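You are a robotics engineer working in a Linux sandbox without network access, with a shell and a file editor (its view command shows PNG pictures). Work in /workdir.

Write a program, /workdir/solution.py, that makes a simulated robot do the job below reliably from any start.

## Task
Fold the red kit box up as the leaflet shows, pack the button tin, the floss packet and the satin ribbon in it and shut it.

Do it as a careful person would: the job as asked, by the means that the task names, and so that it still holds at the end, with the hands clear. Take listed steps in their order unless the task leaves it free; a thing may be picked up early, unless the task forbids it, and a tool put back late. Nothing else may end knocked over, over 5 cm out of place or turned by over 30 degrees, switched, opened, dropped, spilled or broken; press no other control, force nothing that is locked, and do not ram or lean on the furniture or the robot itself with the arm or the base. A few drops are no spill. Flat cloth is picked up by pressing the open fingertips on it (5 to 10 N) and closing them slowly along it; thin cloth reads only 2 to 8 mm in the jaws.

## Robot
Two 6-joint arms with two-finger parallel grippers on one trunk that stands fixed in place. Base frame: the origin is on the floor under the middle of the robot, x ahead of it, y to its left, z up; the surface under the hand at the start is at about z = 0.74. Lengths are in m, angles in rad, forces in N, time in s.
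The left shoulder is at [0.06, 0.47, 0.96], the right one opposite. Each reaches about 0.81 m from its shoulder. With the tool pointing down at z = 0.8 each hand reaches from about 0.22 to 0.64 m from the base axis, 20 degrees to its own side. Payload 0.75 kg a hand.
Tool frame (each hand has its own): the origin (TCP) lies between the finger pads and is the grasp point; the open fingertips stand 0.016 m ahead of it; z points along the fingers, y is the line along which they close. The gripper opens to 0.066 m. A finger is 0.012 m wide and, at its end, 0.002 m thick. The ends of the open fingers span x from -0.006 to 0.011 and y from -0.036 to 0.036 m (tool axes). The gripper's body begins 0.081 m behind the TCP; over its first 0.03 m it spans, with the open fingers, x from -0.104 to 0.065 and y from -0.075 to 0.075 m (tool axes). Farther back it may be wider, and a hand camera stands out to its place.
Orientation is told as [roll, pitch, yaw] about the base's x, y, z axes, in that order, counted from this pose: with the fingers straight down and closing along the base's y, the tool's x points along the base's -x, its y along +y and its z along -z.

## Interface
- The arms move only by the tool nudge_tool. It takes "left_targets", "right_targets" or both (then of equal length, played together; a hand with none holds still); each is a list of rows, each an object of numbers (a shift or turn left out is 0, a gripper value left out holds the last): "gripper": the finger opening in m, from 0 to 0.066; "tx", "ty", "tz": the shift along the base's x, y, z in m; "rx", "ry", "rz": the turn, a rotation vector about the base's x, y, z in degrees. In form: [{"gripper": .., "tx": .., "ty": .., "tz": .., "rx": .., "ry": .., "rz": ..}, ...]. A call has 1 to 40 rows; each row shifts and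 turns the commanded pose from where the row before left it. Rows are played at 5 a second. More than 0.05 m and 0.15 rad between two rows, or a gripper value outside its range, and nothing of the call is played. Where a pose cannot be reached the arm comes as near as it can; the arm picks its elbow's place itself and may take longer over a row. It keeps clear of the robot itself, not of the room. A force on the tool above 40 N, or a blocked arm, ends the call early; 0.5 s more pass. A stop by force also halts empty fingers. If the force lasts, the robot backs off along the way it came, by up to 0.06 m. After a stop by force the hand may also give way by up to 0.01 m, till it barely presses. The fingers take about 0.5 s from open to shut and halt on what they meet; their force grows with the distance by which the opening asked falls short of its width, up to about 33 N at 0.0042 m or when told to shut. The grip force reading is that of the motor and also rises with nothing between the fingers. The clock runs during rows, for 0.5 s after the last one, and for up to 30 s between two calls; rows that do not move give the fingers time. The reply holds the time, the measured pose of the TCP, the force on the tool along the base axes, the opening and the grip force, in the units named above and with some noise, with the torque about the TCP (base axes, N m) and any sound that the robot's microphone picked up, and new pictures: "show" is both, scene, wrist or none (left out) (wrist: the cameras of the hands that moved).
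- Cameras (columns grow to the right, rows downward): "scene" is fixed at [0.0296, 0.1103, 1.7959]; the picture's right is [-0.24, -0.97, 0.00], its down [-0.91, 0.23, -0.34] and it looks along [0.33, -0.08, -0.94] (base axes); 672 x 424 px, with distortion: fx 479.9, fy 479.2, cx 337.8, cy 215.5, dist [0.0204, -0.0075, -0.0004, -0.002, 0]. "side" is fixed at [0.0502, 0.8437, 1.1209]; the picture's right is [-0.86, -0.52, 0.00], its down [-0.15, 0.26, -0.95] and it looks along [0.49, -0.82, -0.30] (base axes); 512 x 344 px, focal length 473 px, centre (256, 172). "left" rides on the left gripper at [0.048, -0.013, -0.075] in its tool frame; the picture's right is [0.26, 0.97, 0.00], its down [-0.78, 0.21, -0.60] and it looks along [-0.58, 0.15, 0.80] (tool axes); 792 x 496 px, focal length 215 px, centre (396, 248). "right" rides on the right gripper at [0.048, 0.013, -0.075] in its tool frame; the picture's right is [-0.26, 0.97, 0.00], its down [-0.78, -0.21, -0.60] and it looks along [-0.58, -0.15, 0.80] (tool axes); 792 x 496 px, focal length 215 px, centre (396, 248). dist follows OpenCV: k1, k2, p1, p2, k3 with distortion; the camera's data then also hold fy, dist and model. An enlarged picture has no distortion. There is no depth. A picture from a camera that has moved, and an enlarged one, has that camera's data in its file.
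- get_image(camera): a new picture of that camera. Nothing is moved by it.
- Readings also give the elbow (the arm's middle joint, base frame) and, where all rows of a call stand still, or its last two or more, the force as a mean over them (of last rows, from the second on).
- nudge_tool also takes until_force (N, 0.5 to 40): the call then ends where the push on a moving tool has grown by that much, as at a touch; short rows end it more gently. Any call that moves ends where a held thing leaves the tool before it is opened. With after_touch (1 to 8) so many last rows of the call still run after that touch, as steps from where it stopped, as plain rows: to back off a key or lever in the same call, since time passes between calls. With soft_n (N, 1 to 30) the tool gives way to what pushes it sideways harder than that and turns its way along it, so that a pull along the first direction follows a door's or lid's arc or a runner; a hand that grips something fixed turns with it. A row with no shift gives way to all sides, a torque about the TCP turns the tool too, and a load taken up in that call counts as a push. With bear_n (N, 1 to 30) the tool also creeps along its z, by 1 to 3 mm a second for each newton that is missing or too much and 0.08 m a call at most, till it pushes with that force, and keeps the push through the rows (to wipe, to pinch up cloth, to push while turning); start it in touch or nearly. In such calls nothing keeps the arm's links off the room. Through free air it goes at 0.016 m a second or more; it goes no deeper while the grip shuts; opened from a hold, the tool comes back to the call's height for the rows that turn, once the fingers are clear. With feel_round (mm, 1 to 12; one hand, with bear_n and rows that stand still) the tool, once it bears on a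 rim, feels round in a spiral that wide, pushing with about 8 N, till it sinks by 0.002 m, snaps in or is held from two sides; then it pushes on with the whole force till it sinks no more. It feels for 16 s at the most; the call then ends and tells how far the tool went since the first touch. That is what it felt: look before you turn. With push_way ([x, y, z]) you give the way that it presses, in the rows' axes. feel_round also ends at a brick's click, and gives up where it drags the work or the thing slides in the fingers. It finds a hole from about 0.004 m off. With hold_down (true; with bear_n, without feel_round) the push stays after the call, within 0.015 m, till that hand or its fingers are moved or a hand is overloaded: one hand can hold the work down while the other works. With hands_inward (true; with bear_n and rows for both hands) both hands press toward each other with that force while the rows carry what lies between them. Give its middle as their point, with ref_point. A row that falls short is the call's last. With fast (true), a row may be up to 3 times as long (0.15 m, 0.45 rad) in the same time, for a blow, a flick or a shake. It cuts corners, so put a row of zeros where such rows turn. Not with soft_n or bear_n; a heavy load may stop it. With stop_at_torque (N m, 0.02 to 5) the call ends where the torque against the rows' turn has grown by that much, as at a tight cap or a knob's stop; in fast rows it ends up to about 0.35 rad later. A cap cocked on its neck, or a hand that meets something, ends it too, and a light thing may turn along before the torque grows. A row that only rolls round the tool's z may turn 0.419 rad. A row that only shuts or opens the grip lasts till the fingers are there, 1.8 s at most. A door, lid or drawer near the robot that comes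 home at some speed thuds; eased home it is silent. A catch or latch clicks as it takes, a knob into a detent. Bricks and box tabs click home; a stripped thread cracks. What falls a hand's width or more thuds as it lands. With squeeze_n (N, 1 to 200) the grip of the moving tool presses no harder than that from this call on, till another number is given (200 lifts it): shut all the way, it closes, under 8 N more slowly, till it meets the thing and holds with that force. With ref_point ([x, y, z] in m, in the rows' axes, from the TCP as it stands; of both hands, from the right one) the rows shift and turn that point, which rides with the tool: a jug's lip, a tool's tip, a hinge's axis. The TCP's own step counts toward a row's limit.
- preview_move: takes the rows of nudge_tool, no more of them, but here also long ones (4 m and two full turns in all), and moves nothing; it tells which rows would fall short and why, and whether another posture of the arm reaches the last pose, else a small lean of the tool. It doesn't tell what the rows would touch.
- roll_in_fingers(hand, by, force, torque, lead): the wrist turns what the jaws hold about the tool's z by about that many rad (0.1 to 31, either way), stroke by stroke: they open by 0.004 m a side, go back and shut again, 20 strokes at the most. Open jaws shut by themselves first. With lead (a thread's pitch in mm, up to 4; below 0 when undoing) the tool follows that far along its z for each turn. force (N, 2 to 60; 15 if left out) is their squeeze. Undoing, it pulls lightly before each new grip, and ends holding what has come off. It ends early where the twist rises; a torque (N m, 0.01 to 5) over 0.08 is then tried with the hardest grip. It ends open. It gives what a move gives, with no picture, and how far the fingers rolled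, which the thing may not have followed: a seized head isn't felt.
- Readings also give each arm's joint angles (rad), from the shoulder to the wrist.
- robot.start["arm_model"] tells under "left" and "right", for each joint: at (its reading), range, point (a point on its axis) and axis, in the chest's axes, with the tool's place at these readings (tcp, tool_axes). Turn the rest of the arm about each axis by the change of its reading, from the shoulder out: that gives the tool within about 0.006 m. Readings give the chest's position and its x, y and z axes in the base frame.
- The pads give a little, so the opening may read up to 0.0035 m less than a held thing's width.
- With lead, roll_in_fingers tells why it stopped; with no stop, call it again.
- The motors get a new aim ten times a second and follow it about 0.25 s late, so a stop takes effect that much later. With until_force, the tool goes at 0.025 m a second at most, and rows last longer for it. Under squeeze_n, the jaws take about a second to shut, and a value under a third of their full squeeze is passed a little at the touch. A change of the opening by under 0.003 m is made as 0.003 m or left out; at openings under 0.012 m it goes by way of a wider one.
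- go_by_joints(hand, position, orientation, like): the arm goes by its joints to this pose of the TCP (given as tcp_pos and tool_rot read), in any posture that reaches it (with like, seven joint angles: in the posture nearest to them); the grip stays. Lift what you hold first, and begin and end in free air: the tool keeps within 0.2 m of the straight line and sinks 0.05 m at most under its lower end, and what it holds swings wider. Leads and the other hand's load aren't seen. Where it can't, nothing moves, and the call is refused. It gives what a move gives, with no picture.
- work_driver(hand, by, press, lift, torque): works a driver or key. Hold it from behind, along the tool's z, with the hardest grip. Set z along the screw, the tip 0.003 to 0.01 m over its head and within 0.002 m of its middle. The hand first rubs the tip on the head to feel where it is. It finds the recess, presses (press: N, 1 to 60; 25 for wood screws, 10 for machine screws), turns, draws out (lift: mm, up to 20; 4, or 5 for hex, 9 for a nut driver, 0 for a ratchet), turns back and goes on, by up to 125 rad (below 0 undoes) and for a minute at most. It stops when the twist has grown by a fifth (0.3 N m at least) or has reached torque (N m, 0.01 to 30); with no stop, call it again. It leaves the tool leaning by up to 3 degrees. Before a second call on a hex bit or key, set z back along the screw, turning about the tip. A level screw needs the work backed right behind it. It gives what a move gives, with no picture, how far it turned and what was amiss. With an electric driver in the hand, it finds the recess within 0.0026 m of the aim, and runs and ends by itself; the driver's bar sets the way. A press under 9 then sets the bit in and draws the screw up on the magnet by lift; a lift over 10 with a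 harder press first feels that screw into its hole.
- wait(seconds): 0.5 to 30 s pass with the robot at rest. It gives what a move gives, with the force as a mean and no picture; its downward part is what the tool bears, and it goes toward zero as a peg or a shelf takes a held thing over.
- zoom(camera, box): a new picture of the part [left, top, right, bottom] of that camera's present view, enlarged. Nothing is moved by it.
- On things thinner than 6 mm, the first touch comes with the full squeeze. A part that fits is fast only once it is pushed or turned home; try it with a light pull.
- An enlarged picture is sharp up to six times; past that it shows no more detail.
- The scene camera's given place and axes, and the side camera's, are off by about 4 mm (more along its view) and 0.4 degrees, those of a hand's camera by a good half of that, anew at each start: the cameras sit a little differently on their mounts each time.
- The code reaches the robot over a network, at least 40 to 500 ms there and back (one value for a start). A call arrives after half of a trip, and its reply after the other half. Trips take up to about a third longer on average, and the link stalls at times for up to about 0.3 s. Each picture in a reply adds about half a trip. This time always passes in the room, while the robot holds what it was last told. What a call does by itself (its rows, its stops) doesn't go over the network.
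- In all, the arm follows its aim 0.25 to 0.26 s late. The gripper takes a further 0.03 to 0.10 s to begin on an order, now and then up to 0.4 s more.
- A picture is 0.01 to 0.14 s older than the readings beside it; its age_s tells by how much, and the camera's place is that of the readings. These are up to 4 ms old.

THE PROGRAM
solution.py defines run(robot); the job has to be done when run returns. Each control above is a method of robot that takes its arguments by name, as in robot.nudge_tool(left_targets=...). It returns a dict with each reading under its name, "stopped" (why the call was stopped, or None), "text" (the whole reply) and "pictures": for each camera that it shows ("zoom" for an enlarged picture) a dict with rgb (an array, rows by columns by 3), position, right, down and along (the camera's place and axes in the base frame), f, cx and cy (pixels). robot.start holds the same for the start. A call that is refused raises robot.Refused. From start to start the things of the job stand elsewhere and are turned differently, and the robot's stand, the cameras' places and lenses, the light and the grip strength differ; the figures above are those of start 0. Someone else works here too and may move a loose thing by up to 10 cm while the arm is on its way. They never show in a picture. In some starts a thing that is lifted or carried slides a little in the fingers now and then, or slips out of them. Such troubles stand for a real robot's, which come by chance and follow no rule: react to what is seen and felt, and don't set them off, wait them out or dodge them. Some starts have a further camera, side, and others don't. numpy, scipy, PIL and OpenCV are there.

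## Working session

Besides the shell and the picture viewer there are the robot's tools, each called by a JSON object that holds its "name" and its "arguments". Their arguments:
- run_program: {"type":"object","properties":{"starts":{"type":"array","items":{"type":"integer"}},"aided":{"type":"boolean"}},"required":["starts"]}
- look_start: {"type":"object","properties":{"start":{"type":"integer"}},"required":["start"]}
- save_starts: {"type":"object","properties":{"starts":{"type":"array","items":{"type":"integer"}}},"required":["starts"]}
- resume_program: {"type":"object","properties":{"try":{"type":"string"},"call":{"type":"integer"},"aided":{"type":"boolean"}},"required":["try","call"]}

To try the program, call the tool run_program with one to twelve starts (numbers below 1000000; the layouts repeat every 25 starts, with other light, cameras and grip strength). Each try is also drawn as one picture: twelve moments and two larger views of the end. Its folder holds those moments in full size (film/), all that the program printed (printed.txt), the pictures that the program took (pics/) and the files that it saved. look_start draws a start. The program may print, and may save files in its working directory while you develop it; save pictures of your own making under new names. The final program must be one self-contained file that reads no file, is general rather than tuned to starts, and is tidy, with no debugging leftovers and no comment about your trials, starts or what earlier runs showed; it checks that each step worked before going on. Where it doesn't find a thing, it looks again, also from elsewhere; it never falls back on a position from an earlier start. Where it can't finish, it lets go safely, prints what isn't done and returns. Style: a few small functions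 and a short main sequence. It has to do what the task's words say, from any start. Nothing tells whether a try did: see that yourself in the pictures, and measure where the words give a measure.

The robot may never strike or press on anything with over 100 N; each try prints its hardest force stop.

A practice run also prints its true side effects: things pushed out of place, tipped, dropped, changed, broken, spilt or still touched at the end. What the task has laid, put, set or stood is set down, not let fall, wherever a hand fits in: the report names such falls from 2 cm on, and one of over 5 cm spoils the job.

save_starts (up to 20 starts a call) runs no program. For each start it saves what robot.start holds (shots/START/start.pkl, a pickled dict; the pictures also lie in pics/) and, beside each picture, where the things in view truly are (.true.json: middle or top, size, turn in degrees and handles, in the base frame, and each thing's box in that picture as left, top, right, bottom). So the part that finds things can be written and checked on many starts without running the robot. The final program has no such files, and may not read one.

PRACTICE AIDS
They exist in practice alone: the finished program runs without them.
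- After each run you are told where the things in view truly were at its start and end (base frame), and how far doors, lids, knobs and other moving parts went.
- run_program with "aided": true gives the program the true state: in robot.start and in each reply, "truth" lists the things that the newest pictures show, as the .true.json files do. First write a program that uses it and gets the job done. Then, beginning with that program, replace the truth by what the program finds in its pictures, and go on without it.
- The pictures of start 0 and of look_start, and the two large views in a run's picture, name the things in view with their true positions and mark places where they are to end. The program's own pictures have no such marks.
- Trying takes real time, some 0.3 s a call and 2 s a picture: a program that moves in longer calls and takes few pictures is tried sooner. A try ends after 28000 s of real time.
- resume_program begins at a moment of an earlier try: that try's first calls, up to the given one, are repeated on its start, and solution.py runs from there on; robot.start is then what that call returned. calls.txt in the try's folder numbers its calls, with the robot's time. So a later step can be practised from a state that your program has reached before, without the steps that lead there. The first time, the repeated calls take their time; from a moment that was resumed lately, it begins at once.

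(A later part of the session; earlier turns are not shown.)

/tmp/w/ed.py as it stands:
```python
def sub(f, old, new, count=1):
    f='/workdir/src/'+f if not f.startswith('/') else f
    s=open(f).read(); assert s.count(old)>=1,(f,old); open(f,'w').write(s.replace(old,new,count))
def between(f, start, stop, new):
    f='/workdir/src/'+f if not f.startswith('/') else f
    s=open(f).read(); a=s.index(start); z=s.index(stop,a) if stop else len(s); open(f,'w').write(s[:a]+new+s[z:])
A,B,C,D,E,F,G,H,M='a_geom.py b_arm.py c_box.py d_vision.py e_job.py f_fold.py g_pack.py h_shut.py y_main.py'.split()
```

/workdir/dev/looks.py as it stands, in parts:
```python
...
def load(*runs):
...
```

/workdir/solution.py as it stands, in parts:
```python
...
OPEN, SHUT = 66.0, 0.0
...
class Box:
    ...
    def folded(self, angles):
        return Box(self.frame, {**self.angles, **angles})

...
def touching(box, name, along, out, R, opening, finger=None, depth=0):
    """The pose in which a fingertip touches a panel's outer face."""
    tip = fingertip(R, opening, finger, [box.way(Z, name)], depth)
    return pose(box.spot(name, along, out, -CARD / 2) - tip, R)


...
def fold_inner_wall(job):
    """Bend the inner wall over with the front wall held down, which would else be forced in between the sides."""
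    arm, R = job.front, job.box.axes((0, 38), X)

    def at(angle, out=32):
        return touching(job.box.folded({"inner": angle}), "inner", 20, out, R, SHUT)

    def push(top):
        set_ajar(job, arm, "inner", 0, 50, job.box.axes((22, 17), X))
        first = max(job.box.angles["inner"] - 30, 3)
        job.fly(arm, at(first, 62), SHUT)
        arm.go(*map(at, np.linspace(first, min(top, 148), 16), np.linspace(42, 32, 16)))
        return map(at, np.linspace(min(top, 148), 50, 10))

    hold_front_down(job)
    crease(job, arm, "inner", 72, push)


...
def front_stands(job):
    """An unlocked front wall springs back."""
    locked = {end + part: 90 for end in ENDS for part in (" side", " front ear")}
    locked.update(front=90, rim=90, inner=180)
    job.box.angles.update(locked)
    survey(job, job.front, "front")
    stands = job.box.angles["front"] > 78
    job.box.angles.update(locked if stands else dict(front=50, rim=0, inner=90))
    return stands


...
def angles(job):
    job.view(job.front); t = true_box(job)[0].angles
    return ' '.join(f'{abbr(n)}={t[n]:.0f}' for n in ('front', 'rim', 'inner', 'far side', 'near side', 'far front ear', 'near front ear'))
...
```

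{"name": "run_program", "arguments": {"starts": [176,177,179,181,182,183,184,185], "aided": true}}

```text
start 176: the program ran to its end; ended at 641 s after 238 calls; force stops 0; side effects: none; picture: runs/090_start176/film.png
truly, at the start (base frame, m): red kit box middle [0.461, 0.03, 0.741], turned -174.0 degrees; button tin middle [0.603, 0.357, 0.749], turned 53.0 degrees; red kit box inside top [0.461, 0.029, 0.742], turned -174.0 degrees; floss packet middle [0.401, 0.294, 0.749], turned -65.0 degrees; satin ribbon middle [0.402, -0.429, 0.749], turned -56.0 degrees; red kit box right back ear middle [0.367, -0.09, 0.741], turned to 0.0 degrees (shut 90.0, open 0.0); red kit box inner wall middle [0.444, 0.196, 0.741], turned to -0.0 degrees (shut 90.0, open 0.0); red kit box right lid wing middle [0.387, -0.2, 0.741], turned to 0.0 degrees (shut 90.0, open 0.0); red kit box right front ear middle [0.343, 0.13, 0.741], turned to -0.0 degrees (shut 90.0, open 0.0); red kit box wall top middle [0.447, 0.169, 0.741], turned to -0.0 degrees (shut 90.0, open 0.0); red kit box front wall middle [0.45, 0.14, 0.741], turned to -0.0 degrees (shut 90.0, open 0.0); red kit box right side middle [0.355, 0.019, 0.741], turned to -0.0 degrees (shut 90.0, open 0.0); red kit box back wall middle [0.473, -0.08, 0.741], turned to -0.0 degrees (shut 90.0, open 0.0); red kit box lid middle [0.484, -0.186, 0.741], turned to 0.0 degrees (shut 90.0, open 0.0); red kit box left front ear middle [0.556, 0.152, 0.741], turned to -0.0 degrees (shut 90.0, open 0.0); red kit box lid flap middle [0.495, -0.289, 0.741], turned to 0.0 degrees (shut 90.0, open 0.0)
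truly, at the end (base frame, m): red kit box middle [0.398, -0.03, 0.741], turned 179.0 degrees; button tin middle [0.603, 0.357, 0.749], turned 53.0 degrees; red kit box inside top [0.398, -0.031, 0.742], turned 179.0 degrees; floss packet middle [0.458, 0.395, 0.749], turned 1.0 degrees; satin ribbon middle [0.402, -0.429, 0.749], turned -56.0 degrees; red kit box right back ear middle [0.311, -0.138, 0.767], turned to -8.0 degrees (shut 90.0, open 0.0); red kit box wall top middle [0.4, 0.053, 0.793], turned to 92.2 degrees (shut 90.0, open 0.0); red kit box back wall middle [0.396, -0.141, 0.741], turned to -0.0 degrees (shut 90.0, open 0.0); red kit box front wall middle [0.4, 0.055, 0.767], turned to 89.5 degrees (shut 90.0, open 0.0); red kit box inner wall middle [0.4, 0.05, 0.767], turned to 87.0 degrees (shut 90.0, open 0.0); red kit box left front ear middle [0.452, 0.051, 0.767], turned to 89.6 degrees (shut 90.0, open 0.0); red kit box right front ear middle [0.348, 0.053, 0.767], turned to 89.6 degrees (shut 90.0, open 0.0); red kit box right lid wing middle [0.296, -0.25, 0.741], turned to 0.1 degrees (shut 90.0, open 0.0); red kit box lid middle [0.394, -0.248, 0.741], turned to 0.0 degrees (shut 90.0, open 0.0); red kit box right side middle [0.317, -0.029, 0.767], turned to 89.5 degrees (shut 90.0, open 0.0); red kit box left back ear middle [0.478, -0.142, 0.767], turned to -0.8 degrees (shut 90.0, open 0.0)
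truly, parts that move: red kit box right back ear turns from 90 (shut) to 0 (open) degrees: 0 at the start, -20.6 to 0 on the way, -8 at the end; red kit box inner wall turns from 90 (shut) to 0 (open) degrees: -0 at the start, -0.1 to 100 on the way, 87 at the end; red kit box right lid wing turns from 90 (shut) to 0 (open) degrees: 0 at the start, 0 to 0.1 on the way, 0.1 at the end; red kit box right front ear turns from 90 (shut) to 0 (open) degrees: -0 at the start, -20.6 to 133.3 on the way, 89.6 at the end; red kit box wall top turns from 90 (shut) to 0 (open) degrees: -0 at the start, -0 to 112.6 on the way, 92.2 at the end; red kit box front wall turns from 90 (shut) to 0 (open) degrees: -0 at the start, -0 to 90.5 on the way, 89.5 at the end; red kit box right side turns from 90 (shut) to 0 (open) degrees: -0 at the start, -0 to 146.5 on the way, 89.5 at the end; red kit box back wall turns from 90 (shut) to 0 (open) degrees: -0 at the start, -0.6 to -0 on the way, -0 at the end

start 177: the program ran to its end; ended at 577 s after 202 calls; force stops 0; side effects: none; picture: runs/090_start177/film.png
truly, at the start (base frame, m): red kit box middle [0.369, 0.084, 0.741], turned 161.0 degrees; button tin middle [0.514, 0.343, 0.749], turned -37.0 degrees; red kit box inside top [0.369, 0.083, 0.742], turned 161.0 degrees; floss packet middle [0.376, 0.35, 0.749], turned -64.0 degrees; satin ribbon middle [0.601, -0.417, 0.749], turned -30.0 degrees; red kit box back wall middle [0.333, -0.02, 0.741], turned to -0.0 degrees (shut 90.0, open 0.0); red kit box lid middle [0.298, -0.121, 0.741], turned to -0.0 degrees (shut 90.0, open 0.0); red kit box left back ear middle [0.434, -0.054, 0.741], turned to 0.0 degrees (shut 90.0, open 0.0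); red kit box left lid wing middle [0.389, -0.157, 0.741], turned to 0.0 degrees (shut 90.0, open 0.0); red kit box right back ear middle [0.232, 0.016, 0.741], turned to 0.0 degrees (shut 90.0, open 0.0); red kit box right lid wing middle [0.204, -0.093, 0.741], turned to 0.0 degrees (shut 90.0, open 0.0); red kit box left side middle [0.47, 0.049, 0.741], turned to -0.0 degrees (shut 90.0, open 0.0); red kit box lid flap middle [0.264, -0.218, 0.741], turned to 0.0 degrees (shut 90.0, open 0.0); red kit box right side middle [0.268, 0.12, 0.741], turned to -0.0 degrees (shut 90.0, open 0.0); red kit box inner wall middle [0.424, 0.242, 0.741], turned to -0.0 degrees (shut 90.0, open 0.0); red kit box wall top middle [0.415, 0.216, 0.741], turned to -0.0 degrees (shut 90.0, open 0.0)
truly, at the end (base frame, m): red kit box middle [0.399, -0.028, 0.741], turned 177.0 degrees; button tin middle [0.514, 0.343, 0.749], turned -37.0 degrees; red kit box inside top [0.399, -0.029, 0.742], turned 177.0 degrees; floss packet middle [0.376, 0.35, 0.749], turned -64.0 degrees; satin ribbon middle [0.601, -0.417, 0.749], turned -30.0 degrees; red kit box right back ear middle [0.306, -0.132, 0.767], turned to -12.6 degrees (shut 90.0, open 0.0); red kit box wall top middle [0.404, 0.054, 0.793], turned to 89.9 degrees (shut 90.0, open 0.0); red kit box front wall middle [0.404, 0.057, 0.767], turned to 89.5 degrees (shut 90.0, open 0.0); red kit box back wall middle [0.393, -0.139, 0.741], turned to -0.1 degrees (shut 90.0, open 0.0); red kit box inner wall middle [0.404, 0.052, 0.767], turned to 89.3 degrees (shut 90.0, open 0.0); red kit box right front ear middle [0.352, 0.057, 0.767], turned to 89.6 degrees (shut 90.0, open 0.0); red kit box left front ear middle [0.456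, 0.051, 0.767], turned to 89.6 degrees (shut 90.0, open 0.0); red kit box right lid wing middle [0.289, -0.244, 0.741], turned to 0.1 degrees (shut 90.0, open 0.0); red kit box lid middle [0.387, -0.245, 0.741], turned to 0.1 degrees (shut 90.0, open 0.0); red kit box left back ear middle [0.475, -0.142, 0.767], turned to -0.9 degrees (shut 90.0, open 0.0); red kit box right side middle [0.318, -0.023, 0.767], turned to 89.3 degrees (shut 90.0, open 0.0)
truly, parts that move: red kit box back wall turns from 90 (shut) to 0 (open) degrees: -0 at the start, -0.7 to -0 on the way, -0.1 at the end; red kit box lid turns from 90 (shut) to 0 (open) degrees: -0 at the start, -0 to 0.2 on the way, 0.1 at the end; red kit box left back ear turns from 90 (shut) to 0 (open) degrees: 0 at the start, -6 to 0 on the way, -0.9 at the end; red kit box left lid wing turns from 90 (shut) to 0 (open) degrees: 0 at the start, 0 to 0.1 on the way, 0.1 at the end; red kit box right back ear turns from 90 (shut) to 0 (open) degrees: 0 at the start, -27.7 to 0 on the way, -12.6 at the end; red kit box right lid wing turns from 90 (shut) to 0 (open) degrees: 0 at the start, 0 to 0.1 on the way, 0.1 at the end; red kit box left side turns from 90 (shut) to 0 (open) degrees: -0 at the start, -0 to 140.6 on the way, 89.3 at the end; red kit box lid flap turns from 90 (shut) to 0 (open) degrees: 0 at the start, 0 to 0 on the way, 0 at the end

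start 179: the program ran to its end; ended at 627 s after 253 calls; force stops 0; side effects: none; picture: runs/090_start179/film.png
truly, at the start (base frame, m): red kit box middle [0.46, 0.158, 0.741], turned 160.0 degrees; button tin middle [0.624, 0.293, 0.75], turned 162.0 degrees; red kit box inside top [0.46, 0.156, 0.742], turned 160.0 degrees; floss packet middle [0.367, 0.383, 0.749], turned 165.0 degrees; satin ribbon middle [0.441, -0.322, 0.749], turned 167.0 degrees; red kit box inner wall middle [0.518, 0.314, 0.741], turned to 0.0 degrees (shut 90.0, open 0.0); red kit box right front ear middle [0.399, 0.299, 0.741], turned to -0.0 degrees (shut 90.0, open 0.0); red kit box wall top middle [0.508, 0.288, 0.741], turned to 0.0 degrees (shut 90.0, open 0.0); red kit box front wall middle [0.499, 0.261, 0.741], turned to -0.0 degrees (shut 90.0, open 0.0); red kit box right lid wing middle [0.291, -0.016, 0.741], turned to 0.0 degrees (shut 90.0, open 0.0); red kit box lid middle [0.384, -0.047, 0.741], turned to 0.0 degrees (shut 90.0, open 0.0); red kit box right side middle [0.36, 0.195, 0.741], turned to -0.0 degrees (shut 90.0, open 0.0); red kit box lid flap middle [0.348, -0.143, 0.741], turned to 0.0 degrees (shut 90.0, open 0.0); red kit box left front ear middle [0.599, 0.225, 0.741], turned to 0.0 degrees (shut 90.0, open 0.0); red kit box right back ear middle [0.322, 0.092, 0.741], turned to 0.0 degrees (shut 90.0, open 0.0); red kit box back wall middle [0.421, 0.054, 0.741], turned to -0.0 degrees (shut 90.0, open 0.0)
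truly, at the end (base frame, m): red kit box middle [0.401, -0.023, 0.741], turned 180.0 degrees; button tin middle [0.473, 0.402, 0.749], turned -180.0 degrees; red kit box inside top [0.401, -0.024, 0.742], turned 180.0 degrees; floss packet middle [0.367, 0.383, 0.749], turned 165.0 degrees; satin ribbon middle [0.451, -0.429, 0.749], turned 167.0 degrees; red kit box right back ear middle [0.313, -0.132, 0.767], turned to -12.6 degrees (shut 90.0, open 0.0); red kit box wall top middle [0.401, 0.06, 0.793], turned to 95.6 degrees (shut 90.0, open 0.0); red kit box front wall middle [0.401, 0.062, 0.767], turned to 89.5 degrees (shut 90.0, open 0.0); red kit box back wall middle [0.4, -0.134, 0.741], turned to -0.0 degrees (shut 90.0, open 0.0); red kit box inner wall middle [0.401, 0.057, 0.767], turned to 84.1 degrees (shut 90.0, open 0.0); red kit box left front ear middle [0.453, 0.059, 0.767], turned to 89.6 degrees (shut 90.0, open 0.0); red kit box right front ear middle [0.35, 0.06, 0.767], turned to 89.6 degrees (shut 90.0, open 0.0); red kit box right lid wing middle [0.302, -0.244, 0.741], turned to 0.1 degrees (shut 90.0, open 0.0); red kit box lid middle [0.4, -0.241, 0.741], turned to 0.0 degrees (shut 90.0, open 0.0); red kit box right side middle [0.32, -0.022, 0.767], turned to 90.0 degrees (shut 90.0, open 0.0); red kit box left back ear middle [0.482, -0.133, 0.767], turned to -0.9 degrees (shut 90.0, open 0.0)
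truly, parts that move: red kit box inner wall turns from 90 (shut) to 0 (open) degrees: 0 at the start, -0.1 to 91.6 on the way, 84.1 at the end; red kit box right front ear turns from 90 (shut) to 0 (open) degrees: -0 at the start, -27.7 to 132 on the way, 89.6 at the end; red kit box wall top turns from 90 (shut) to 0 (open) degrees: 0 at the start, -0.1 to 114.3 on the way, 95.6 at the end; red kit box front wall turns from 90 (shut) to 0 (open) degrees: -0 at the start, -0 to 90.5 on the way, 89.5 at the end; red kit box right lid wing turns from 90 (shut) to 0 (open) degrees: 0 at the start, 0 to 0.1 on the way, 0.1 at the end; red kit box lid turns from 90 (shut) to 0 (open) degrees: 0 at the start, 0 to 0.2 on the way, 0 at the end; red kit box right side turns from 90 (shut) to 0 (open) degrees: -0 at the start, -0 to 149.7 on the way, 90 at the end; red kit box lid flap turns from 90 (shut) to 0 (open) degrees: 0 at the start, 0 to 0.1 on the way, 0.1 at the end

start 181: the program ran to its end; ended at 585 s after 223 calls; force stops 0; side effects: none; picture: runs/090_start181/film.png
truly, at the start (base frame, m): red kit box middle [0.443, -0.066, 0.741], turned 5.0 degrees; button tin middle [0.654, 0.322, 0.749], turned 73.0 degrees; red kit box inside top [0.442, -0.065, 0.742], turned 5.0 degrees; floss packet middle [0.349, 0.343, 0.749], turned 29.0 degrees; satin ribbon middle [0.47, -0.402, 0.749], turned 156.0 degrees; red kit box left front ear middle [0.346, -0.187, 0.741], turned to -0.0 degrees (shut 90.0, open 0.0); red kit box left side middle [0.336, -0.075, 0.741], turned to -0.0 degrees (shut 90.0, open 0.0); red kit box front wall middle [0.452, -0.177, 0.741], turned to -0.0 degrees (shut 90.0, open 0.0); red kit box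 wall top middle [0.454, -0.205, 0.741], turned to -0.0 degrees (shut 90.0, open 0.0); red kit box left lid wing middle [0.326, 0.146, 0.741], turned to 0.0 degrees (shut 90.0, open 0.0); red kit box inner wall middle [0.457, -0.233, 0.741], turned to -0.0 degrees (shut 90.0, open 0.0); red kit box left back ear middle [0.327, 0.034, 0.741], turned to 0.0 degrees (shut 90.0, open 0.0); red kit box lid middle [0.424, 0.151, 0.741], turned to 0.0 degrees (shut 90.0, open 0.0); red kit box back wall middle [0.433, 0.044, 0.741], turned to -0.0 degrees (shut 90.0, open 0.0); red kit box lid flap middle [0.416, 0.253, 0.741], turned to 0.0 degrees (shut 90.0, open 0.0); red kit box right front ear middle [0.558, -0.168, 0.741], turned to -0.0 degrees (shut 90.0, open 0.0)
truly, at the end (base frame, m): red kit box middle [0.389, 0.024, 0.741], turned 2.0 degrees; button tin middle [0.654, 0.322, 0.749], turned 73.0 degrees; red kit box inside top [0.389, 0.026, 0.742], turned 2.0 degrees; floss packet middle [0.442, 0.433, 0.749], turned 0.0 degrees; satin ribbon middle [0.47, -0.402, 0.749], turned 156.0 degrees; red kit box left back ear middle [0.298, 0.13, 0.767], turned to -11.7 degrees (shut 90.0, open 0.0); red kit box wall top middle [0.392, -0.058, 0.793], turned to 93.4 degrees (shut 90.0, open 0.0); red kit box back wall middle [0.384, 0.135, 0.741], turned to -0.1 degrees (shut 90.0, open 0.0); red kit box front wall middle [0.392, -0.06, 0.767], turned to 89.5 degrees (shut 90.0, open 0.0); red kit box inner wall middle [0.392, -0.055, 0.767], turned to 85.7 degrees (shut 90.0, open 0.0); red kit box right front ear middle [0.444, -0.056, 0.767], turned to 89.6 degrees (shut 90.0, open 0.0); red kit box left front ear middle [0.341, -0.06, 0.767], turned to 89.6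 degrees (shut 90.0, open 0.0); red kit box left lid wing middle [0.281, 0.241, 0.741], turned to 0.1 degrees (shut 90.0, open 0.0); red kit box lid middle [0.379, 0.242, 0.741], turned to 0.0 degrees (shut 90.0, open 0.0); red kit box left side middle [0.308, 0.021, 0.767], turned to 90.0 degrees (shut 90.0, open 0.0); red kit box right back ear middle [0.466, 0.138, 0.767], turned to -0.9 degrees (shut 90.0, open 0.0)
truly, parts that move: red kit box left front ear turns from 90 (shut) to 0 (open) degrees: -0 at the start, -26.5 to 132.7 on the way, 89.6 at the end; red kit box left side turns from 90 (shut) to 0 (open) degrees: -0 at the start, -0 to 148.5 on the way, 90 at the end; red kit box front wall turns from 90 (shut) to 0 (open) degrees: -0 at the start, -0 to 90.5 on the way, 89.5 at the end; red kit box wall top turns from 90 (shut) to 0 (open) degrees: -0 at the start, -0 to 114.6 on the way, 93.4 at the end; red kit box left lid wing turns from 90 (shut) to 0 (open) degrees: 0 at the start, 0 to 0.1 on the way, 0.1 at the end; red kit box inner wall turns from 90 (shut) to 0 (open) degrees: -0 at the start, -0.1 to 126 on the way, 85.7 at the end; red kit box left back ear turns from 90 (shut) to 0 (open) degrees: 0 at the start, -26.5 to 0 on the way, -11.7 at the end; red kit box lid turns from 90 (shut) to 0 (open) degrees: 0 at the start, -0.5 to 0.2 on the way, 0 at the end

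start 182: the program ran to its end; ended at 547 s after 202 calls; force stops 0; side effects: none; picture: runs/090_start182/film.png
truly, at the start (base frame, m): red kit box middle [0.459, 0.079, 0.741], turned -176.0 degrees; button tin middle [0.623, 0.314, 0.749], turned -178.0 degrees; red kit box inside top [0.459, 0.078, 0.742], turned -176.0 degrees; floss packet middle [0.489, 0.352, 0.749], turned -9.0 degrees; satin ribbon middle [0.565, -0.452, 0.749], turned 145.0 degrees; red kit box right front ear middle [0.344, 0.182, 0.741], turned to -0.0 degrees (shut 90.0, open 0.0); red kit box wall top middle [0.448, 0.218, 0.741], turned to -0.0 degrees (shut 90.0, open 0.0); red kit box inner wall middle [0.446, 0.246, 0.741], turned to -0.0 degrees (shut 90.0, open 0.0); red kit box front wall middle [0.45, 0.19, 0.741], turned to -0.0 degrees (shut 90.0, open 0.0); red kit box right back ear middle [0.361, -0.038, 0.741], turned to 0.0 degrees (shut 90.0, open 0.0); red kit box right side middle [0.352, 0.071, 0.741], turned to -0.0 degrees (shut 90.0, open 0.0); red kit box right lid wing middle [0.378, -0.149, 0.741], turned to 0.0 degrees (shut 90.0, open 0.0); red kit box back wall middle [0.467, -0.031, 0.741], turned to -0.0 degrees (shut 90.0, open 0.0); red kit box lid middle [0.475, -0.138, 0.741], turned to 0.0 degrees (shut 90.0, open 0.0); red kit box left front ear middle [0.556, 0.199, 0.741], turned to -0.0 degrees (shut 90.0, open 0.0); red kit box left side middle [0.565, 0.088, 0.741], turned to -0.0 degrees (shut 90.0, open 0.0)
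truly, at the end (base frame, m): red kit box middle [0.4, -0.023, 0.741], turned 180.0 degrees; button tin middle [0.623, 0.314, 0.749], turned -178.0 degrees; red kit box inside top [0.4, -0.025, 0.742], turned 180.0 degrees; floss packet middle [0.489, 0.352, 0.749], turned -9.0 degrees; satin ribbon middle [0.565, -0.452, 0.749], turned 145.0 degrees; red kit box right back ear middle [0.312, -0.132, 0.767], turned to -11.2 degrees (shut 90.0, open 0.0); red kit box wall top middle [0.401, 0.059, 0.793], turned to 90.3 degrees (shut 90.0, open 0.0); red kit box front wall middle [0.401, 0.061, 0.767], turned to 89.5 degrees (shut 90.0, open 0.0); red kit box back wall middle [0.399, -0.134, 0.741], turned to -0.3 degrees (shut 90.0, open 0.0); red kit box inner wall middle [0.401, 0.056, 0.767], turned to 88.9 degrees (shut 90.0, open 0.0); red kit box right front ear middle [0.349, 0.059, 0.767], turned to 89.6 degrees (shut 90.0, open 0.0); red kit box left front ear middle [0.453, 0.059, 0.767], turned to 89.6 degrees (shut 90.0, open 0.0); red kit box right lid wing middle [0.3, -0.244, 0.741], turned to 0.1 degrees (shut 90.0, open 0.0); red kit box lid middle [0.398, -0.241, 0.741], turned to 0.2 degrees (shut 90.0, open 0.0); red kit box right side middle [0.319, -0.023, 0.767], turned to 89.4 degrees (shut 90.0, open 0.0); red kit box left back ear middle [0.481, -0.134, 0.767], turned to -0.9 degrees (shut 90.0, open 0.0)
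truly, parts that move: red kit box right front ear turns from 90 (shut) to 0 (open) degrees: -0 at the start, -25.9 to 134.8 on the way, 89.6 at the end; red kit box wall top turns from 90 (shut) to 0 (open) degrees: -0 at the start, -0.1 to 91.5 on the way, 90.3 at the end; red kit box inner wall turns from 90 (shut) to 0 (open) degrees: -0 at the start, -0.2 to 127.8 on the way, 88.9 at the end; red kit box front wall turns from 90 (shut) to 0 (open) degrees: -0 at the start, -0 to 90.5 on the way, 89.5 at the end; red kit box right back ear turns from 90 (shut) to 0 (open) degrees: 0 at the start, -25.9 to 0 on the way, -11.2 at the end; red kit box right side turns from 90 (shut) to 0 (open) degrees: -0 at the start, -0 to 148.3 on the way, 89.4 at the end; red kit box right lid wing turns from 90 (shut) to 0 (open) degrees: 0 at the start, 0 to 0.1 on the way, 0.1 at the end; red kit box back wall turns from 90 (shut) to 0 (open) degrees: -0 at the start, -1 to -0 on the way, -0.3 at the end

start 183: the program ran to its end; ended at 648 s after 238 calls; force stops 0; side effects: none; picture: runs/090_start183/film.png
truly, at the start (base frame, m): red kit box middle [0.357, 0.119, 0.741], turned -40.0 degrees; button tin middle [0.32, 0.353, 0.749], turned 16.0 degrees; red kit box inside top [0.358, 0.12, 0.742], turned -40.0 degrees; floss packet middle [0.385, 0.513, 0.749], turned -75.0 degrees; satin ribbon middle [0.573, -0.22, 0.749], turned 169.0 degrees; red kit box front wall middle [0.286, 0.034, 0.741], turned to -0.0 degrees (shut 90.0, open 0.0); red kit box wall top middle [0.268, 0.013, 0.741], turned to -0.0 degrees (shut 90.0, open 0.0); red kit box inner wall middle [0.25, -0.009, 0.741], turned to -0.0 degrees (shut 90.0, open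 0.0); red kit box right front ear middle [0.367, -0.035, 0.741], turned to -0.0 degrees (shut 90.0, open 0.0); red kit box left front ear middle [0.204, 0.102, 0.741], turned to -0.0 degrees (shut 90.0, open 0.0); red kit box left lid wing middle [0.424, 0.352, 0.741], turned to 0.0 degrees (shut 90.0, open 0.0); red kit box right side middle [0.439, 0.05, 0.741], turned to -0.0 degrees (shut 90.0, open 0.0); red kit box left side middle [0.275, 0.188, 0.741], turned to -0.0 degrees (shut 90.0, open 0.0); red kit box lid flap middle [0.563, 0.364, 0.741], turned to 0.0 degrees (shut 90.0, open 0.0); red kit box lid middle [0.497, 0.286, 0.741], turned to 0.0 degrees (shut 90.0, open 0.0); red kit box left back ear middle [0.346, 0.272, 0.741], turned to 0.0 degrees (shut 90.0, open 0.0)
truly, at the end (base frame, m): red kit box middle [0.399, 0.021, 0.741], turned -1.0 degrees; button tin middle [0.475, 0.458, 0.749], turned -1.0 degrees; red kit box inside top [0.399, 0.022, 0.742], turned -1.0 degrees; floss packet middle [0.385, 0.513, 0.749], turned -75.0 degrees; satin ribbon middle [0.573, -0.22, 0.749], turned 169.0 degrees; red kit box left back ear middle [0.315, 0.131, 0.767], turned to -9.0 degrees (shut 90.0, open 0.0); red kit box wall top middle [0.398, -0.062, 0.793], turned to 94.8 degrees (shut 90.0, open 0.0); red kit box front wall middle [0.398, -0.064, 0.767], turned to 89.5 degrees (shut 90.0, open 0.0); red kit box inner wall middle [0.398, -0.059, 0.767], turned to 84.4 degrees (shut 90.0, open 0.0); red kit box back wall middle [0.4, 0.131, 0.741], turned to -0.0 degrees (shut 90.0, open 0.0); red kit box right front ear middle [0.45, -0.062, 0.767], turned to 89.6 degrees (shut 90.0, open 0.0); red kit box left front ear middle [0.346, -0.061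, 0.767], turned to 89.6 degrees (shut 90.0, open 0.0); red kit box left lid wing middle [0.303, 0.243, 0.741], turned to 0.1 degrees (shut 90.0, open 0.0); red kit box lid middle [0.401, 0.238, 0.741], turned to 0.0 degrees (shut 90.0, open 0.0); red kit box left side middle [0.318, 0.022, 0.767], turned to 89.6 degrees (shut 90.0, open 0.0); red kit box right back ear middle [0.482, 0.13, 0.767], turned to -0.9 degrees (shut 90.0, open 0.0)
truly, parts that move: red kit box front wall turns from 90 (shut) to 0 (open) degrees: -0 at the start, -0 to 90.5 on the way, 89.5 at the end; red kit box wall top turns from 90 (shut) to 0 (open) degrees: -0 at the start, -0.1 to 113.5 on the way, 94.8 at the end; red kit box inner wall turns from 90 (shut) to 0 (open) degrees: -0 at the start, -0.1 to 92 on the way, 84.4 at the end; red kit box right front ear turns from 90 (shut) to 0 (open) degrees: -0 at the start, -8.9 to 131.7 on the way, 89.6 at the end; red kit box left front ear turns from 90 (shut) to 0 (open) degrees: -0 at the start, -22.4 to 131.1 on the way, 89.6 at the end; red kit box left lid wing turns from 90 (shut) to 0 (open) degrees: 0 at the start, 0 to 0.1 on the way, 0.1 at the end; red kit box right side turns from 90 (shut) to 0 (open) degrees: -0 at the start, -0 to 142 on the way, 89.6 at the end; red kit box left side turns from 90 (shut) to 0 (open) degrees: -0 at the start, -0 to 147 on the way, 89.6 at the end

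start 184: the program ran to its end; ended at 600 s after 220 calls; force stops 0; side effects: none; picture: runs/090_start184/film.png
truly, at the start (base frame, m): red kit box middle [0.436, -0.056, 0.741], turned 11.0 degrees; button tin middle [0.652, 0.386, 0.749], turned 138.0 degrees; red kit box inside top [0.435, -0.055, 0.742], turned 11.0 degrees; floss packet middle [0.439, 0.378, 0.749], turned 170.0 degrees; satin ribbon middle [0.473, -0.321, 0.749], turned -15.0 degrees; red kit box lid middle [0.396, 0.158, 0.741], turned to 0.0 degrees (shut 90.0, open 0.0); red kit box lid flap middle [0.377, 0.259, 0.741], turned to 0.0 degrees (shut 90.0, open 0.0); red kit box left lid wing middle [0.298, 0.144, 0.741], turned to 0.0 degrees (shut 90.0, open 0.0); red kit box right lid wing middle [0.491, 0.18, 0.741], turned to 0.0 degrees (shut 90.0, open 0.0); red kit box left side middle [0.33, -0.075, 0.741], turned to 0.0 degrees (shut 90.0, open 0.0); red kit box left front ear middle [0.351, -0.185, 0.741], turned to -0.0 degrees (shut 90.0, open 0.0); red kit box back wall middle [0.415, 0.053, 0.741], turned to -0.0 degrees (shut 90.0, open 0.0); red kit box left back ear middle [0.31, 0.033, 0.741], turned to 0.0 degrees (shut 90.0, open 0.0); red kit box front wall middle [0.456, -0.165, 0.741], turned to -0.0 degrees (shut 90.0, open 0.0); red kit box wall top middle [0.461, -0.193, 0.741], turned to -0.0 degrees (shut 90.0, open 0.0); red kit box right back ear middle [0.52, 0.072, 0.741], turned to 0.0 degrees (shut 90.0, open 0.0)
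truly, at the end (base frame, m): red kit box middle [0.401, 0.023, 0.741], turned 1.0 degrees; button tin middle [0.652, 0.386, 0.749], turned 138.0 degrees; red kit box inside top [0.401, 0.024, 0.742], turned 1.0 degrees; floss packet middle [0.457, 0.431, 0.749], turned 180.0 degrees; satin ribbon middle [0.473, -0.321, 0.749], turned -15.0 degrees; red kit box left back ear middle [0.312, 0.131, 0.767], turned to -12.5 degrees (shut 90.0, open 0.0); red kit box wall top middle [0.403, -0.059, 0.793], turned to 93.3 degrees (shut 90.0, open 0.0); red kit box front wall middle [0.403, -0.062, 0.767], turned to 89.5 degrees (shut 90.0, open 0.0); red kit box back wall middle [0.399, 0.134, 0.741], turned to -0.2 degrees (shut 90.0, open 0.0); red kit box inner wall middle [0.403, -0.057, 0.767], turned to 87.0 degrees (shut 90.0, open 0.0); red kit box left front ear middle [0.351, -0.06, 0.767], turned to 89.6 degrees (shut 90.0, open 0.0); red kit box right front ear middle [0.455, -0.058, 0.767], turned to 89.6 degrees (shut 90.0, open 0.0); red kit box left lid wing middle [0.299, 0.243, 0.741], turned to 0.1 degrees (shut 90.0, open 0.0); red kit box lid middle [0.398, 0.241, 0.741], turned to 0.2 degrees (shut 90.0, open 0.0); red kit box left side middle [0.32, 0.022, 0.767], turned to 89.5 degrees (shut 90.0, open 0.0); red kit box right back ear middle [0.481, 0.135, 0.767], turned to -0.9 degrees (shut 90.0, open 0.0)
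truly, parts that move: red kit box lid turns from 90 (shut) to 0 (open) degrees: 0 at the start, -0.1 to 0.2 on the way, 0.2 at the end; red kit box lid flap turns from 90 (shut) to 0 (open) degrees: 0 at the start, 0 to 0.1 on the way, 0.1 at the end; red kit box left lid wing turns from 90 (shut) to 0 (open) degrees: 0 at the start, 0 to 0.1 on the way, 0.1 at the end; red kit box right lid wing turns from 90 (shut) to 0 (open) degrees: 0 at the start, 0 to 0.1 on the way, 0.1 at the end; red kit box left side turns from 90 (shut) to 0 (open) degrees: 0 at the start, 0 to 149.3 on the way, 89.5 at the end; red kit box left front ear turns from 90 (shut) to 0 (open) degrees: -0 at the start, -27.7 to 133.6 on the way, 89.6 at the end; red kit box back wall turns from 90 (shut) to 0 (open) degrees: -0 at the start, -0.9 to -0 on the way, -0.2 at the end; red kit box left back ear turns from 90 (shut) to 0 (open) degrees: 0 at the start, -27.7 to 0 on the way, -12.5 at the end

start 185: the program ran to its end; ended at 647 s after 248 calls; force stops 0; side effects: none; picture: runs/090_start185/film.png
truly, at the start (base frame, m): red kit box middle [0.483, 0.046, 0.741], turned -174.0 degrees; button tin middle [0.685, 0.218, 0.749], turned -99.0 degrees; red kit box inside top [0.483, 0.044, 0.742], turned -174.0 degrees; floss packet middle [0.6, 0.322, 0.749], turned -133.0 degrees; satin ribbon middle [0.487, -0.374, 0.749], turned -15.0 degrees; red kit box right back ear middle [0.389, -0.076, 0.741], turned to 0.0 degrees (shut 90.0, open 0.0); red kit box right lid wing middle [0.41, -0.186, 0.741], turned to 0.0 degrees (shut 90.0, open 0.0); red kit box right side middle [0.376, 0.034, 0.741], turned to -0.0 degrees (shut 90.0, open 0.0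); red kit box back wall middle [0.495, -0.064, 0.741], turned to -0.0 degrees (shut 90.0, open 0.0); red kit box lid middle [0.507, -0.171, 0.741], turned to 0.0 degrees (shut 90.0, open 0.0); red kit box lid flap middle [0.519, -0.273, 0.741], turned to 0.0 degrees (shut 90.0, open 0.0); red kit box left lid wing middle [0.605, -0.163, 0.741], turned to 0.0 degrees (shut 90.0, open 0.0); red kit box right front ear middle [0.364, 0.144, 0.741], turned to -0.0 degrees (shut 90.0, open 0.0); red kit box left back ear middle [0.601, -0.052, 0.741], turned to 0.0 degrees (shut 90.0, open 0.0); red kit box front wall middle [0.47, 0.156, 0.741], turned to -0.0 degrees (shut 90.0, open 0.0); red kit box left side middle [0.589, 0.058, 0.741], turned to -0.0 degrees (shut 90.0, open 0.0)
truly, at the end (base frame, m): red kit box middle [0.399, -0.02, 0.741], turned 179.0 degrees; button tin middle [0.685, 0.218, 0.749], turned -99.0 degrees; red kit box inside top [0.399, -0.021, 0.742], turned 179.0 degrees; floss packet middle [0.6, 0.322, 0.749], turned -133.0 degrees; satin ribbon middle [0.323, -0.468, 0.749], turned -12.0 degrees; red kit box right back ear middle [0.311, -0.128, 0.767], turned to -9.2 degrees (shut 90.0, open 0.0); red kit box wall top middle [0.4, 0.063, 0.793], turned to 96.0 degrees (shut 90.0, open 0.0); red kit box front wall middle [0.4, 0.065, 0.767], turned to 89.5 degrees (shut 90.0, open 0.0); red kit box back wall middle [0.397, -0.13, 0.741], turned to -0.2 degrees (shut 90.0, open 0.0); red kit box inner wall middle [0.4, 0.06, 0.767], turned to 83.4 degrees (shut 90.0, open 0.0); red kit box right front ear middle [0.348, 0.064, 0.767], turned to 89.6 degrees (shut 90.0, open 0.0); red kit box left front ear middle [0.452, 0.062, 0.767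], turned to 89.6 degrees (shut 90.0, open 0.0); red kit box right lid wing middle [0.297, -0.239, 0.741], turned to 0.1 degrees (shut 90.0, open 0.0); red kit box lid middle [0.395, -0.237, 0.741], turned to 0.2 degrees (shut 90.0, open 0.0); red kit box right side middle [0.318, -0.018, 0.767], turned to 89.7 degrees (shut 90.0, open 0.0); red kit box left back ear middle [0.478, -0.131, 0.767], turned to -0.9 degrees (shut 90.0, open 0.0)
truly, parts that move: red kit box right back ear turns from 90 (shut) to 0 (open) degrees: 0 at the start, -22.7 to 0 on the way, -9.2 at the end; red kit box right lid wing turns from 90 (shut) to 0 (open) degrees: 0 at the start, 0 to 0.1 on the way, 0.1 at the end; red kit box right side turns from 90 (shut) to 0 (open) degrees: -0 at the start, -0 to 147.2 on the way, 89.7 at the end; red kit box back wall turns from 90 (shut) to 0 (open) degrees: -0 at the start, -0.6 to -0 on the way, -0.2 at the end; red kit box lid turns from 90 (shut) to 0 (open) degrees: 0 at the start, 0 to 0.2 on the way, 0.2 at the end; red kit box lid flap turns from 90 (shut) to 0 (open) degrees: 0 at the start, 0 to 0 on the way, 0 at the end; red kit box left lid wing turns from 90 (shut) to 0 (open) degrees: 0 at the start, 0 to 0.1 on the way, 0.1 at the end; red kit box right front ear turns from 90 (shut) to 0 (open) degrees: -0 at the start, -22.7 to 130.8 on the way, 89.6 at the end
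```

```bash
cd /workdir; for d in runs/090_*; do echo "--- $d"; grep -v '^$' $d/printed.txt | sed -n '/== front/,$p' | grep -v "^Trouble: stopped\|^== " | sed 's/(the readings are from after the stop); the commanded pose is now the m[a-z]*//; s/; the commanded pose is now the measured one//; s/  */ /g' | cut -c1-120 | tr '\n' '|'; echo; done
```

```text
--- runs/090_start176
 held front=0 rim=17 inner=25 fs=77 ns=78 ffe=77 nfe=79| #187 F inner 20/25 | #193 F inner 77/74 | #199 F front 10/10 a=0.62 | #205 F front 45/46 (398,-24,-0.6) ERR [-1.5 -2.9] -0.2 | roll ok=True z28 Fz1 w48 front=83 rim=37 inner=127 fs=90 ns=90 ffe=89 nfe=89| #225 !! click, click seat_tabs<lock_front_wall<steps| #238 F front 88/90 |
--- runs/090_start177
 held front=0 rim=1 inner=19 fs=77 ns=79 ffe=78 nfe=79| #151 F inner 13/19 | #157 F inner 77/76 | #163 F front 12/11 | #169 F front 46/47 | roll ok=True z40 Fz13 w26 front=90 rim=12 inner=129 fs=85 ns=85 ffe=90 nfe=90| #193 !! click, click grip<seat_tabs<lock_front_wall| #202 F front 88/90 |
--- runs/090_start179
 held front=0 rim=16 inner=24 fs=77 ns=78 ffe=77 nfe=78| #202 F inner 18/24 | #208 F inner 79/76 | #214 F front 11/11 a=0.63 | #220 F front 46/46 | roll ok=True z33 Fz9 w13 front=90 rim=102 inner=160 fs=90 ns=90 ffe=90 nfe=90| #235 !! click, click pinch_hem<lock_front_wall<steps| #253 F front 88/90 |
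--- runs/090_start181
 held front=0 rim=17 inner=25 fs=76 ns=79 ffe=78 nfe=78| #169 F inner 23/25 | #175 F inner 159/76 (395,20,1.4) ERR [ 1.4 -3.5] 0.1 | #181 F front 19/11 | #187 F front 49/47 | roll ok=True z35 Fz4 w54 front=80 rim=63 inner=116 fs=90 ns=90 ffe=89 nfe=89| #202 !! stopped in row 10 (right hand): the held thing left the tool pinch_hem<lock_front_wall<steps| #211 !! click, click grip<seat_tabs<lock_front_wall| #223 F front 89/90 |
--- runs/090_start182
 held front=1 rim=1 inner=16 fs=77 ns=79 ffe=78 nfe=80| #151 F inner 10/16 tilt 1| #157 F inner 77/76 tilt 1| #163 F front 12/12 | #169 F front 46/47 | roll ok=True z36 Fz13 w22 front=90 rim=19 inner=140 fs=86 ns=86 ffe=90 nfe=90| #193 !! click, click grip<seat_tabs<lock_front_wall| #202 F front 88/90 |
--- runs/090_start183
 held front=0 rim=17 inner=22 fs=77 ns=78 ffe=78 nfe=77| #182 F inner 3/22 | #187 F inner 24/22 a=0.58 | #193 F inner 76/72 | #199 F front 11/11 a=0.54 | #205 F front 49/48 | roll ok=True z33 Fz10 w12 front=90 rim=102 inner=160 fs=90 ns=90 ffe=90 nfe=90| #220 !! click, click pinch_hem<lock_front_wall<steps| #238 F front 89/90 |
--- runs/090_start184
 held front=1 rim=14 inner=25 fs=77 ns=79 ffe=78 nfe=79| #169 F inner 23/25 tilt 1| #175 F inner 80/76 tilt 1| #181 F front 20/11 | #187 F front 49/48 | roll ok=True z33 Fz8 w13 front=90 rim=102 inner=161 fs=90 ns=90 ffe=90 nfe=90| #207 !! click, click seat_tabs<lock_front_wall<steps| #220 F front 89/90 |
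--- runs/090_start185
 held front=0 rim=17 inner=24 fs=76 ns=78 ffe=78 nfe=77| #197 F inner 23/24 | #203 F inner 81/76 a=0.58 | #209 F front 22/11 | #215 F front 48/46 | roll ok=True z30 Fz7 w14 front=90 rim=102 inner=161 fs=90 ns=90 ffe=90 nfe=90| #230 !! click, click pinch_hem<lock_front_wall<steps| #248 F front 88/90 |
```

```bash
cd /workdir; cat > /tmp/w/rim.py <<'E'
import pickle,glob,numpy as np
out=[]
for d in sorted(glob.glob('/workdir/runs/0[5-7]*/dev.pkl')+glob.glob('/workdir/runs/090*/dev.pkl')):
    try: snaps,looks,calls=pickle.load(open(d,'rb'))
    except Exception as e: continue
    L=[l for l in looks if tuple(l['creases'])==('inner',) and l['true'][1]['inner']>55]
    if L: out.append((d.split('/')[-2][:3],round(L[-1]['true'][1]['rim'])))
print('old',sorted(r for n,r in out if n!='090')); print('new',[r for n,r in out if n=='090'])
E
python3 /tmp/w/rim.py; cat dev/looks.py | head -40
```

```text
old [1, 1, 1, 1, 1, 1, 1, 1, 1, 1, 1, 1, 1, 1, 1, 1, 1, 1, 4, 7, 8, 9, 11, 12, 12, 12, 13, 57, 58, 58, 59, 59, 61, 61, 61, 61, 61, 62, 62, 62, 62, 62, 63, 63, 63, 63, 63, 63, 63, 63, 63, 63, 63, 64, 64, 64, 64, 64, 64, 64, 65, 65, 65, 65, 65, 65, 65, 65, 65, 65, 66, 66, 66, 66, 66, 66, 66, 66, 66, 67, 67, 67, 67, 68, 68, 70, 71, 72]
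new [66, 1, 66, 67, 1, 66, 64, 68]
"""offline data set of looks"""
import sys,glob,pickle,json,os,time
for f in sorted(glob.glob('/workdir/src/[a-y]_*.py')): exec(compile(open(f).read(),f,'exec'))
np.set_printoptions(precision=1, suppress=True, linewidth=200)
def brief(b): return f"({b.frame[0,3]:.1f},{b.frame[1,3]:.1f},{np.degrees(np.arctan2(b.frame[1,0],b.frame[0,0])):.1f}) " + ' '.join(f"{''.join(w[0] for w in n.split()) if ' ' in n else n}={a:.0f}" for n, a in b.angles.items() if abs(a) > 1.5)
def short_name(n, side):
    n = n[12:]; r, l = ('near', 'far') if side > 0 else ('far', 'near')
    n = n.replace('right', r).replace('left', l).replace('lid wing', 'wing')
    return {'front wall': 'front', 'wall top': 'rim', 'inner wall': 'inner', 'back wall': 'back', 'lid flap': 'flap'}.get(n, n)
def picture(f):
    p=json.load(open(f[:-4]+'.json')); p['rgb']=cv2.imread(f)[...,::-1].copy(); return p
def load(*runs):
    out=[]
    for run in runs:
      for d in sorted(glob.glob(f'/workdir/runs/{run}*')):
        if not os.path.exists(d+'/dev.pkl'): continue
        snaps,looks,calls=pickle.load(open(d+'/dev.pkl','rb'))
        shots=[(n,kw['camera']) for n,name,kw,r in calls if name=='get_image' and kw['camera']!='scene']
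        files=sorted([f for f in glob.glob(d+'/pics/*.png') if f.endswith(('left.png','right.png')) and not os.path.basename(f).startswith('000')],key=lambda f:int(os.path.basename(f).split('_')[0]))
        files=files[len(files)-len(shots):]
        for l in looks:
            k=max(i for i,(n,c) in enumerate(shots) if n<=l['n'])
            assert files[k].endswith(l['arm']+'.png'),(files[k],l['arm'])
            ang=dict(l['true'][1]); side=round(np.linalg.det(l['true'][0])); got={}
            for n,_,_,r in calls:
                if n<=l['n']:
                    for t in r.get('truth') or []:
                        if 'now' in t and t['name'].startswith('red kit box'): got[short_name(t['name'],side)]=t['now']
            if 'inner' in got: got['inner']+=got.get('rim',0)
            l['true']=(l['true'][0],{**ang,**got})
            out.append(dict(l,file=files[k],run=os.path.basename(d)))
    return out
def view_of(l):
    v=View(picture(l['file'])); v.camera=l['camera']; return v
def draw(v,boxes,scale=1):
    im=cv2.resize(v.rgb,None,fx=scale,fy=scale)
    for b,c in boxes:
        px=visible_edges(v,v.camera,b)[2]
        for p in px: cv2.circle(im,tuple(np.int32(np.round((p+.5)*scale-.5))),0 if scale<1.5 else 1,c,-1)
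    return im
```

```bash
cd /workdir; sed -i "s/for r in ('090','06','07'):/for r in ('090','06','07','086','087','089'):/; s/    for m in (0,1):\$/    for m in (0,1) if i else ():/" /tmp/w/rim2.py; time python3 /tmp/w/rim2.py 2>&1 | tail -14
```

```text
old inner<50 rim 0 22 err pct [-0.5  0.7  1.5  2.4  2.5] pos max 2.9 agree min 0.76 p10 0.80
old inner<50 rim 45 22 err pct [-0.5  0.7  1.5  2.4  2.5] pos max 2.9 agree min 0.76 p10 0.80
old front rim 0 46 err pct [-5.4 -4.  -0.   4.5 20.8] pos max 14.0 agree min 0.64 p10 0.88
old front rim 45 46 err pct [-9.1 -8.2 -0.5  1.3  7. ] pos max 7.6 agree min 0.74 p10 0.89
new inner<50 rim 0 17 err pct [-19.   -8.8   0.4   2.5   3. ] pos max 2.6 agree min 0.58 p10 0.78
new inner<50 rim 45 17 err pct [-19.   -8.8   0.4   2.5   3. ] pos max 2.6 agree min 0.58 p10 0.78
new inner>50 rim 0 8 err pct [ 0.1  0.2  3.5 56.4 84. ] pos max 3.7 agree min 0.58 p10 0.81
new inner>50 rim 45 8 err pct [-0.8 -0.5  1.5  2.3  2.5] pos max 1.8 agree min 0.69 p10 0.69
new front rim 0 24 err pct [-4.8 -2.9  0.4 10.1 11.8] pos max 3.3 agree min 0.54 p10 0.68
new front rim 45 24 err pct [-4.9 -4.6 -0.6  9.6 11.3] pos max 3.2 agree min 0.73 p10 0.79
real	2m44.814s
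user	5m12.196s
sys	0m0.993s
```

```bash
cd /workdir; python3 - <<'E'
exec(open('/tmp/w/ed.py').read())
sub(F,'touching(job.box.folded({"inner": angle}), "inner", 20, out, R, SHUT)','touching(job.box.folded({"rim": 0, "inner": angle}), "inner", 20, out, R, SHUT)')
sub(F,'''        return map(at, np.linspace(min(top, 148), 50, 10))''','''        job.box.angles["rim"] = 45  # either of the rim's two creases may keep the bend
        return map(at, np.linspace(min(top, 148), 50, 10))''')
sub(F,"dict(front=50, rim=0, inner=90)","dict(front=50, rim=45, inner=90)")
sub(F,"Bend the inner wall over with the front wall held down, which would else be forced in between the sides.","Bend the inner wall over. The front wall is held down, or this would force it in between the sides.")
E
cat src/[a-y]_*.py > solution.py; python3 -m py_compile solution.py; awk 'length>120' solution.py; wc -l solution.py; python3 - <<'E'
import ast,re
s=open('/workdir/solution.py').read(); t=ast.parse(s)
for n in ast.walk(t):
    if isinstance(n,(ast.FunctionDef,ast.ClassDef)) and len(re.findall(r'\b'+n.name+r'\b',s))<2: print('unused',n.name)
E
cp solution.py dev/solution_091_clean.py; rm -rf dev/src_091; cp -r src dev/src_091; df -h /workdir | tail -1
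```

```text
1778 solution.py
/dev/vda        252G  8.1G   74G  10% /
```

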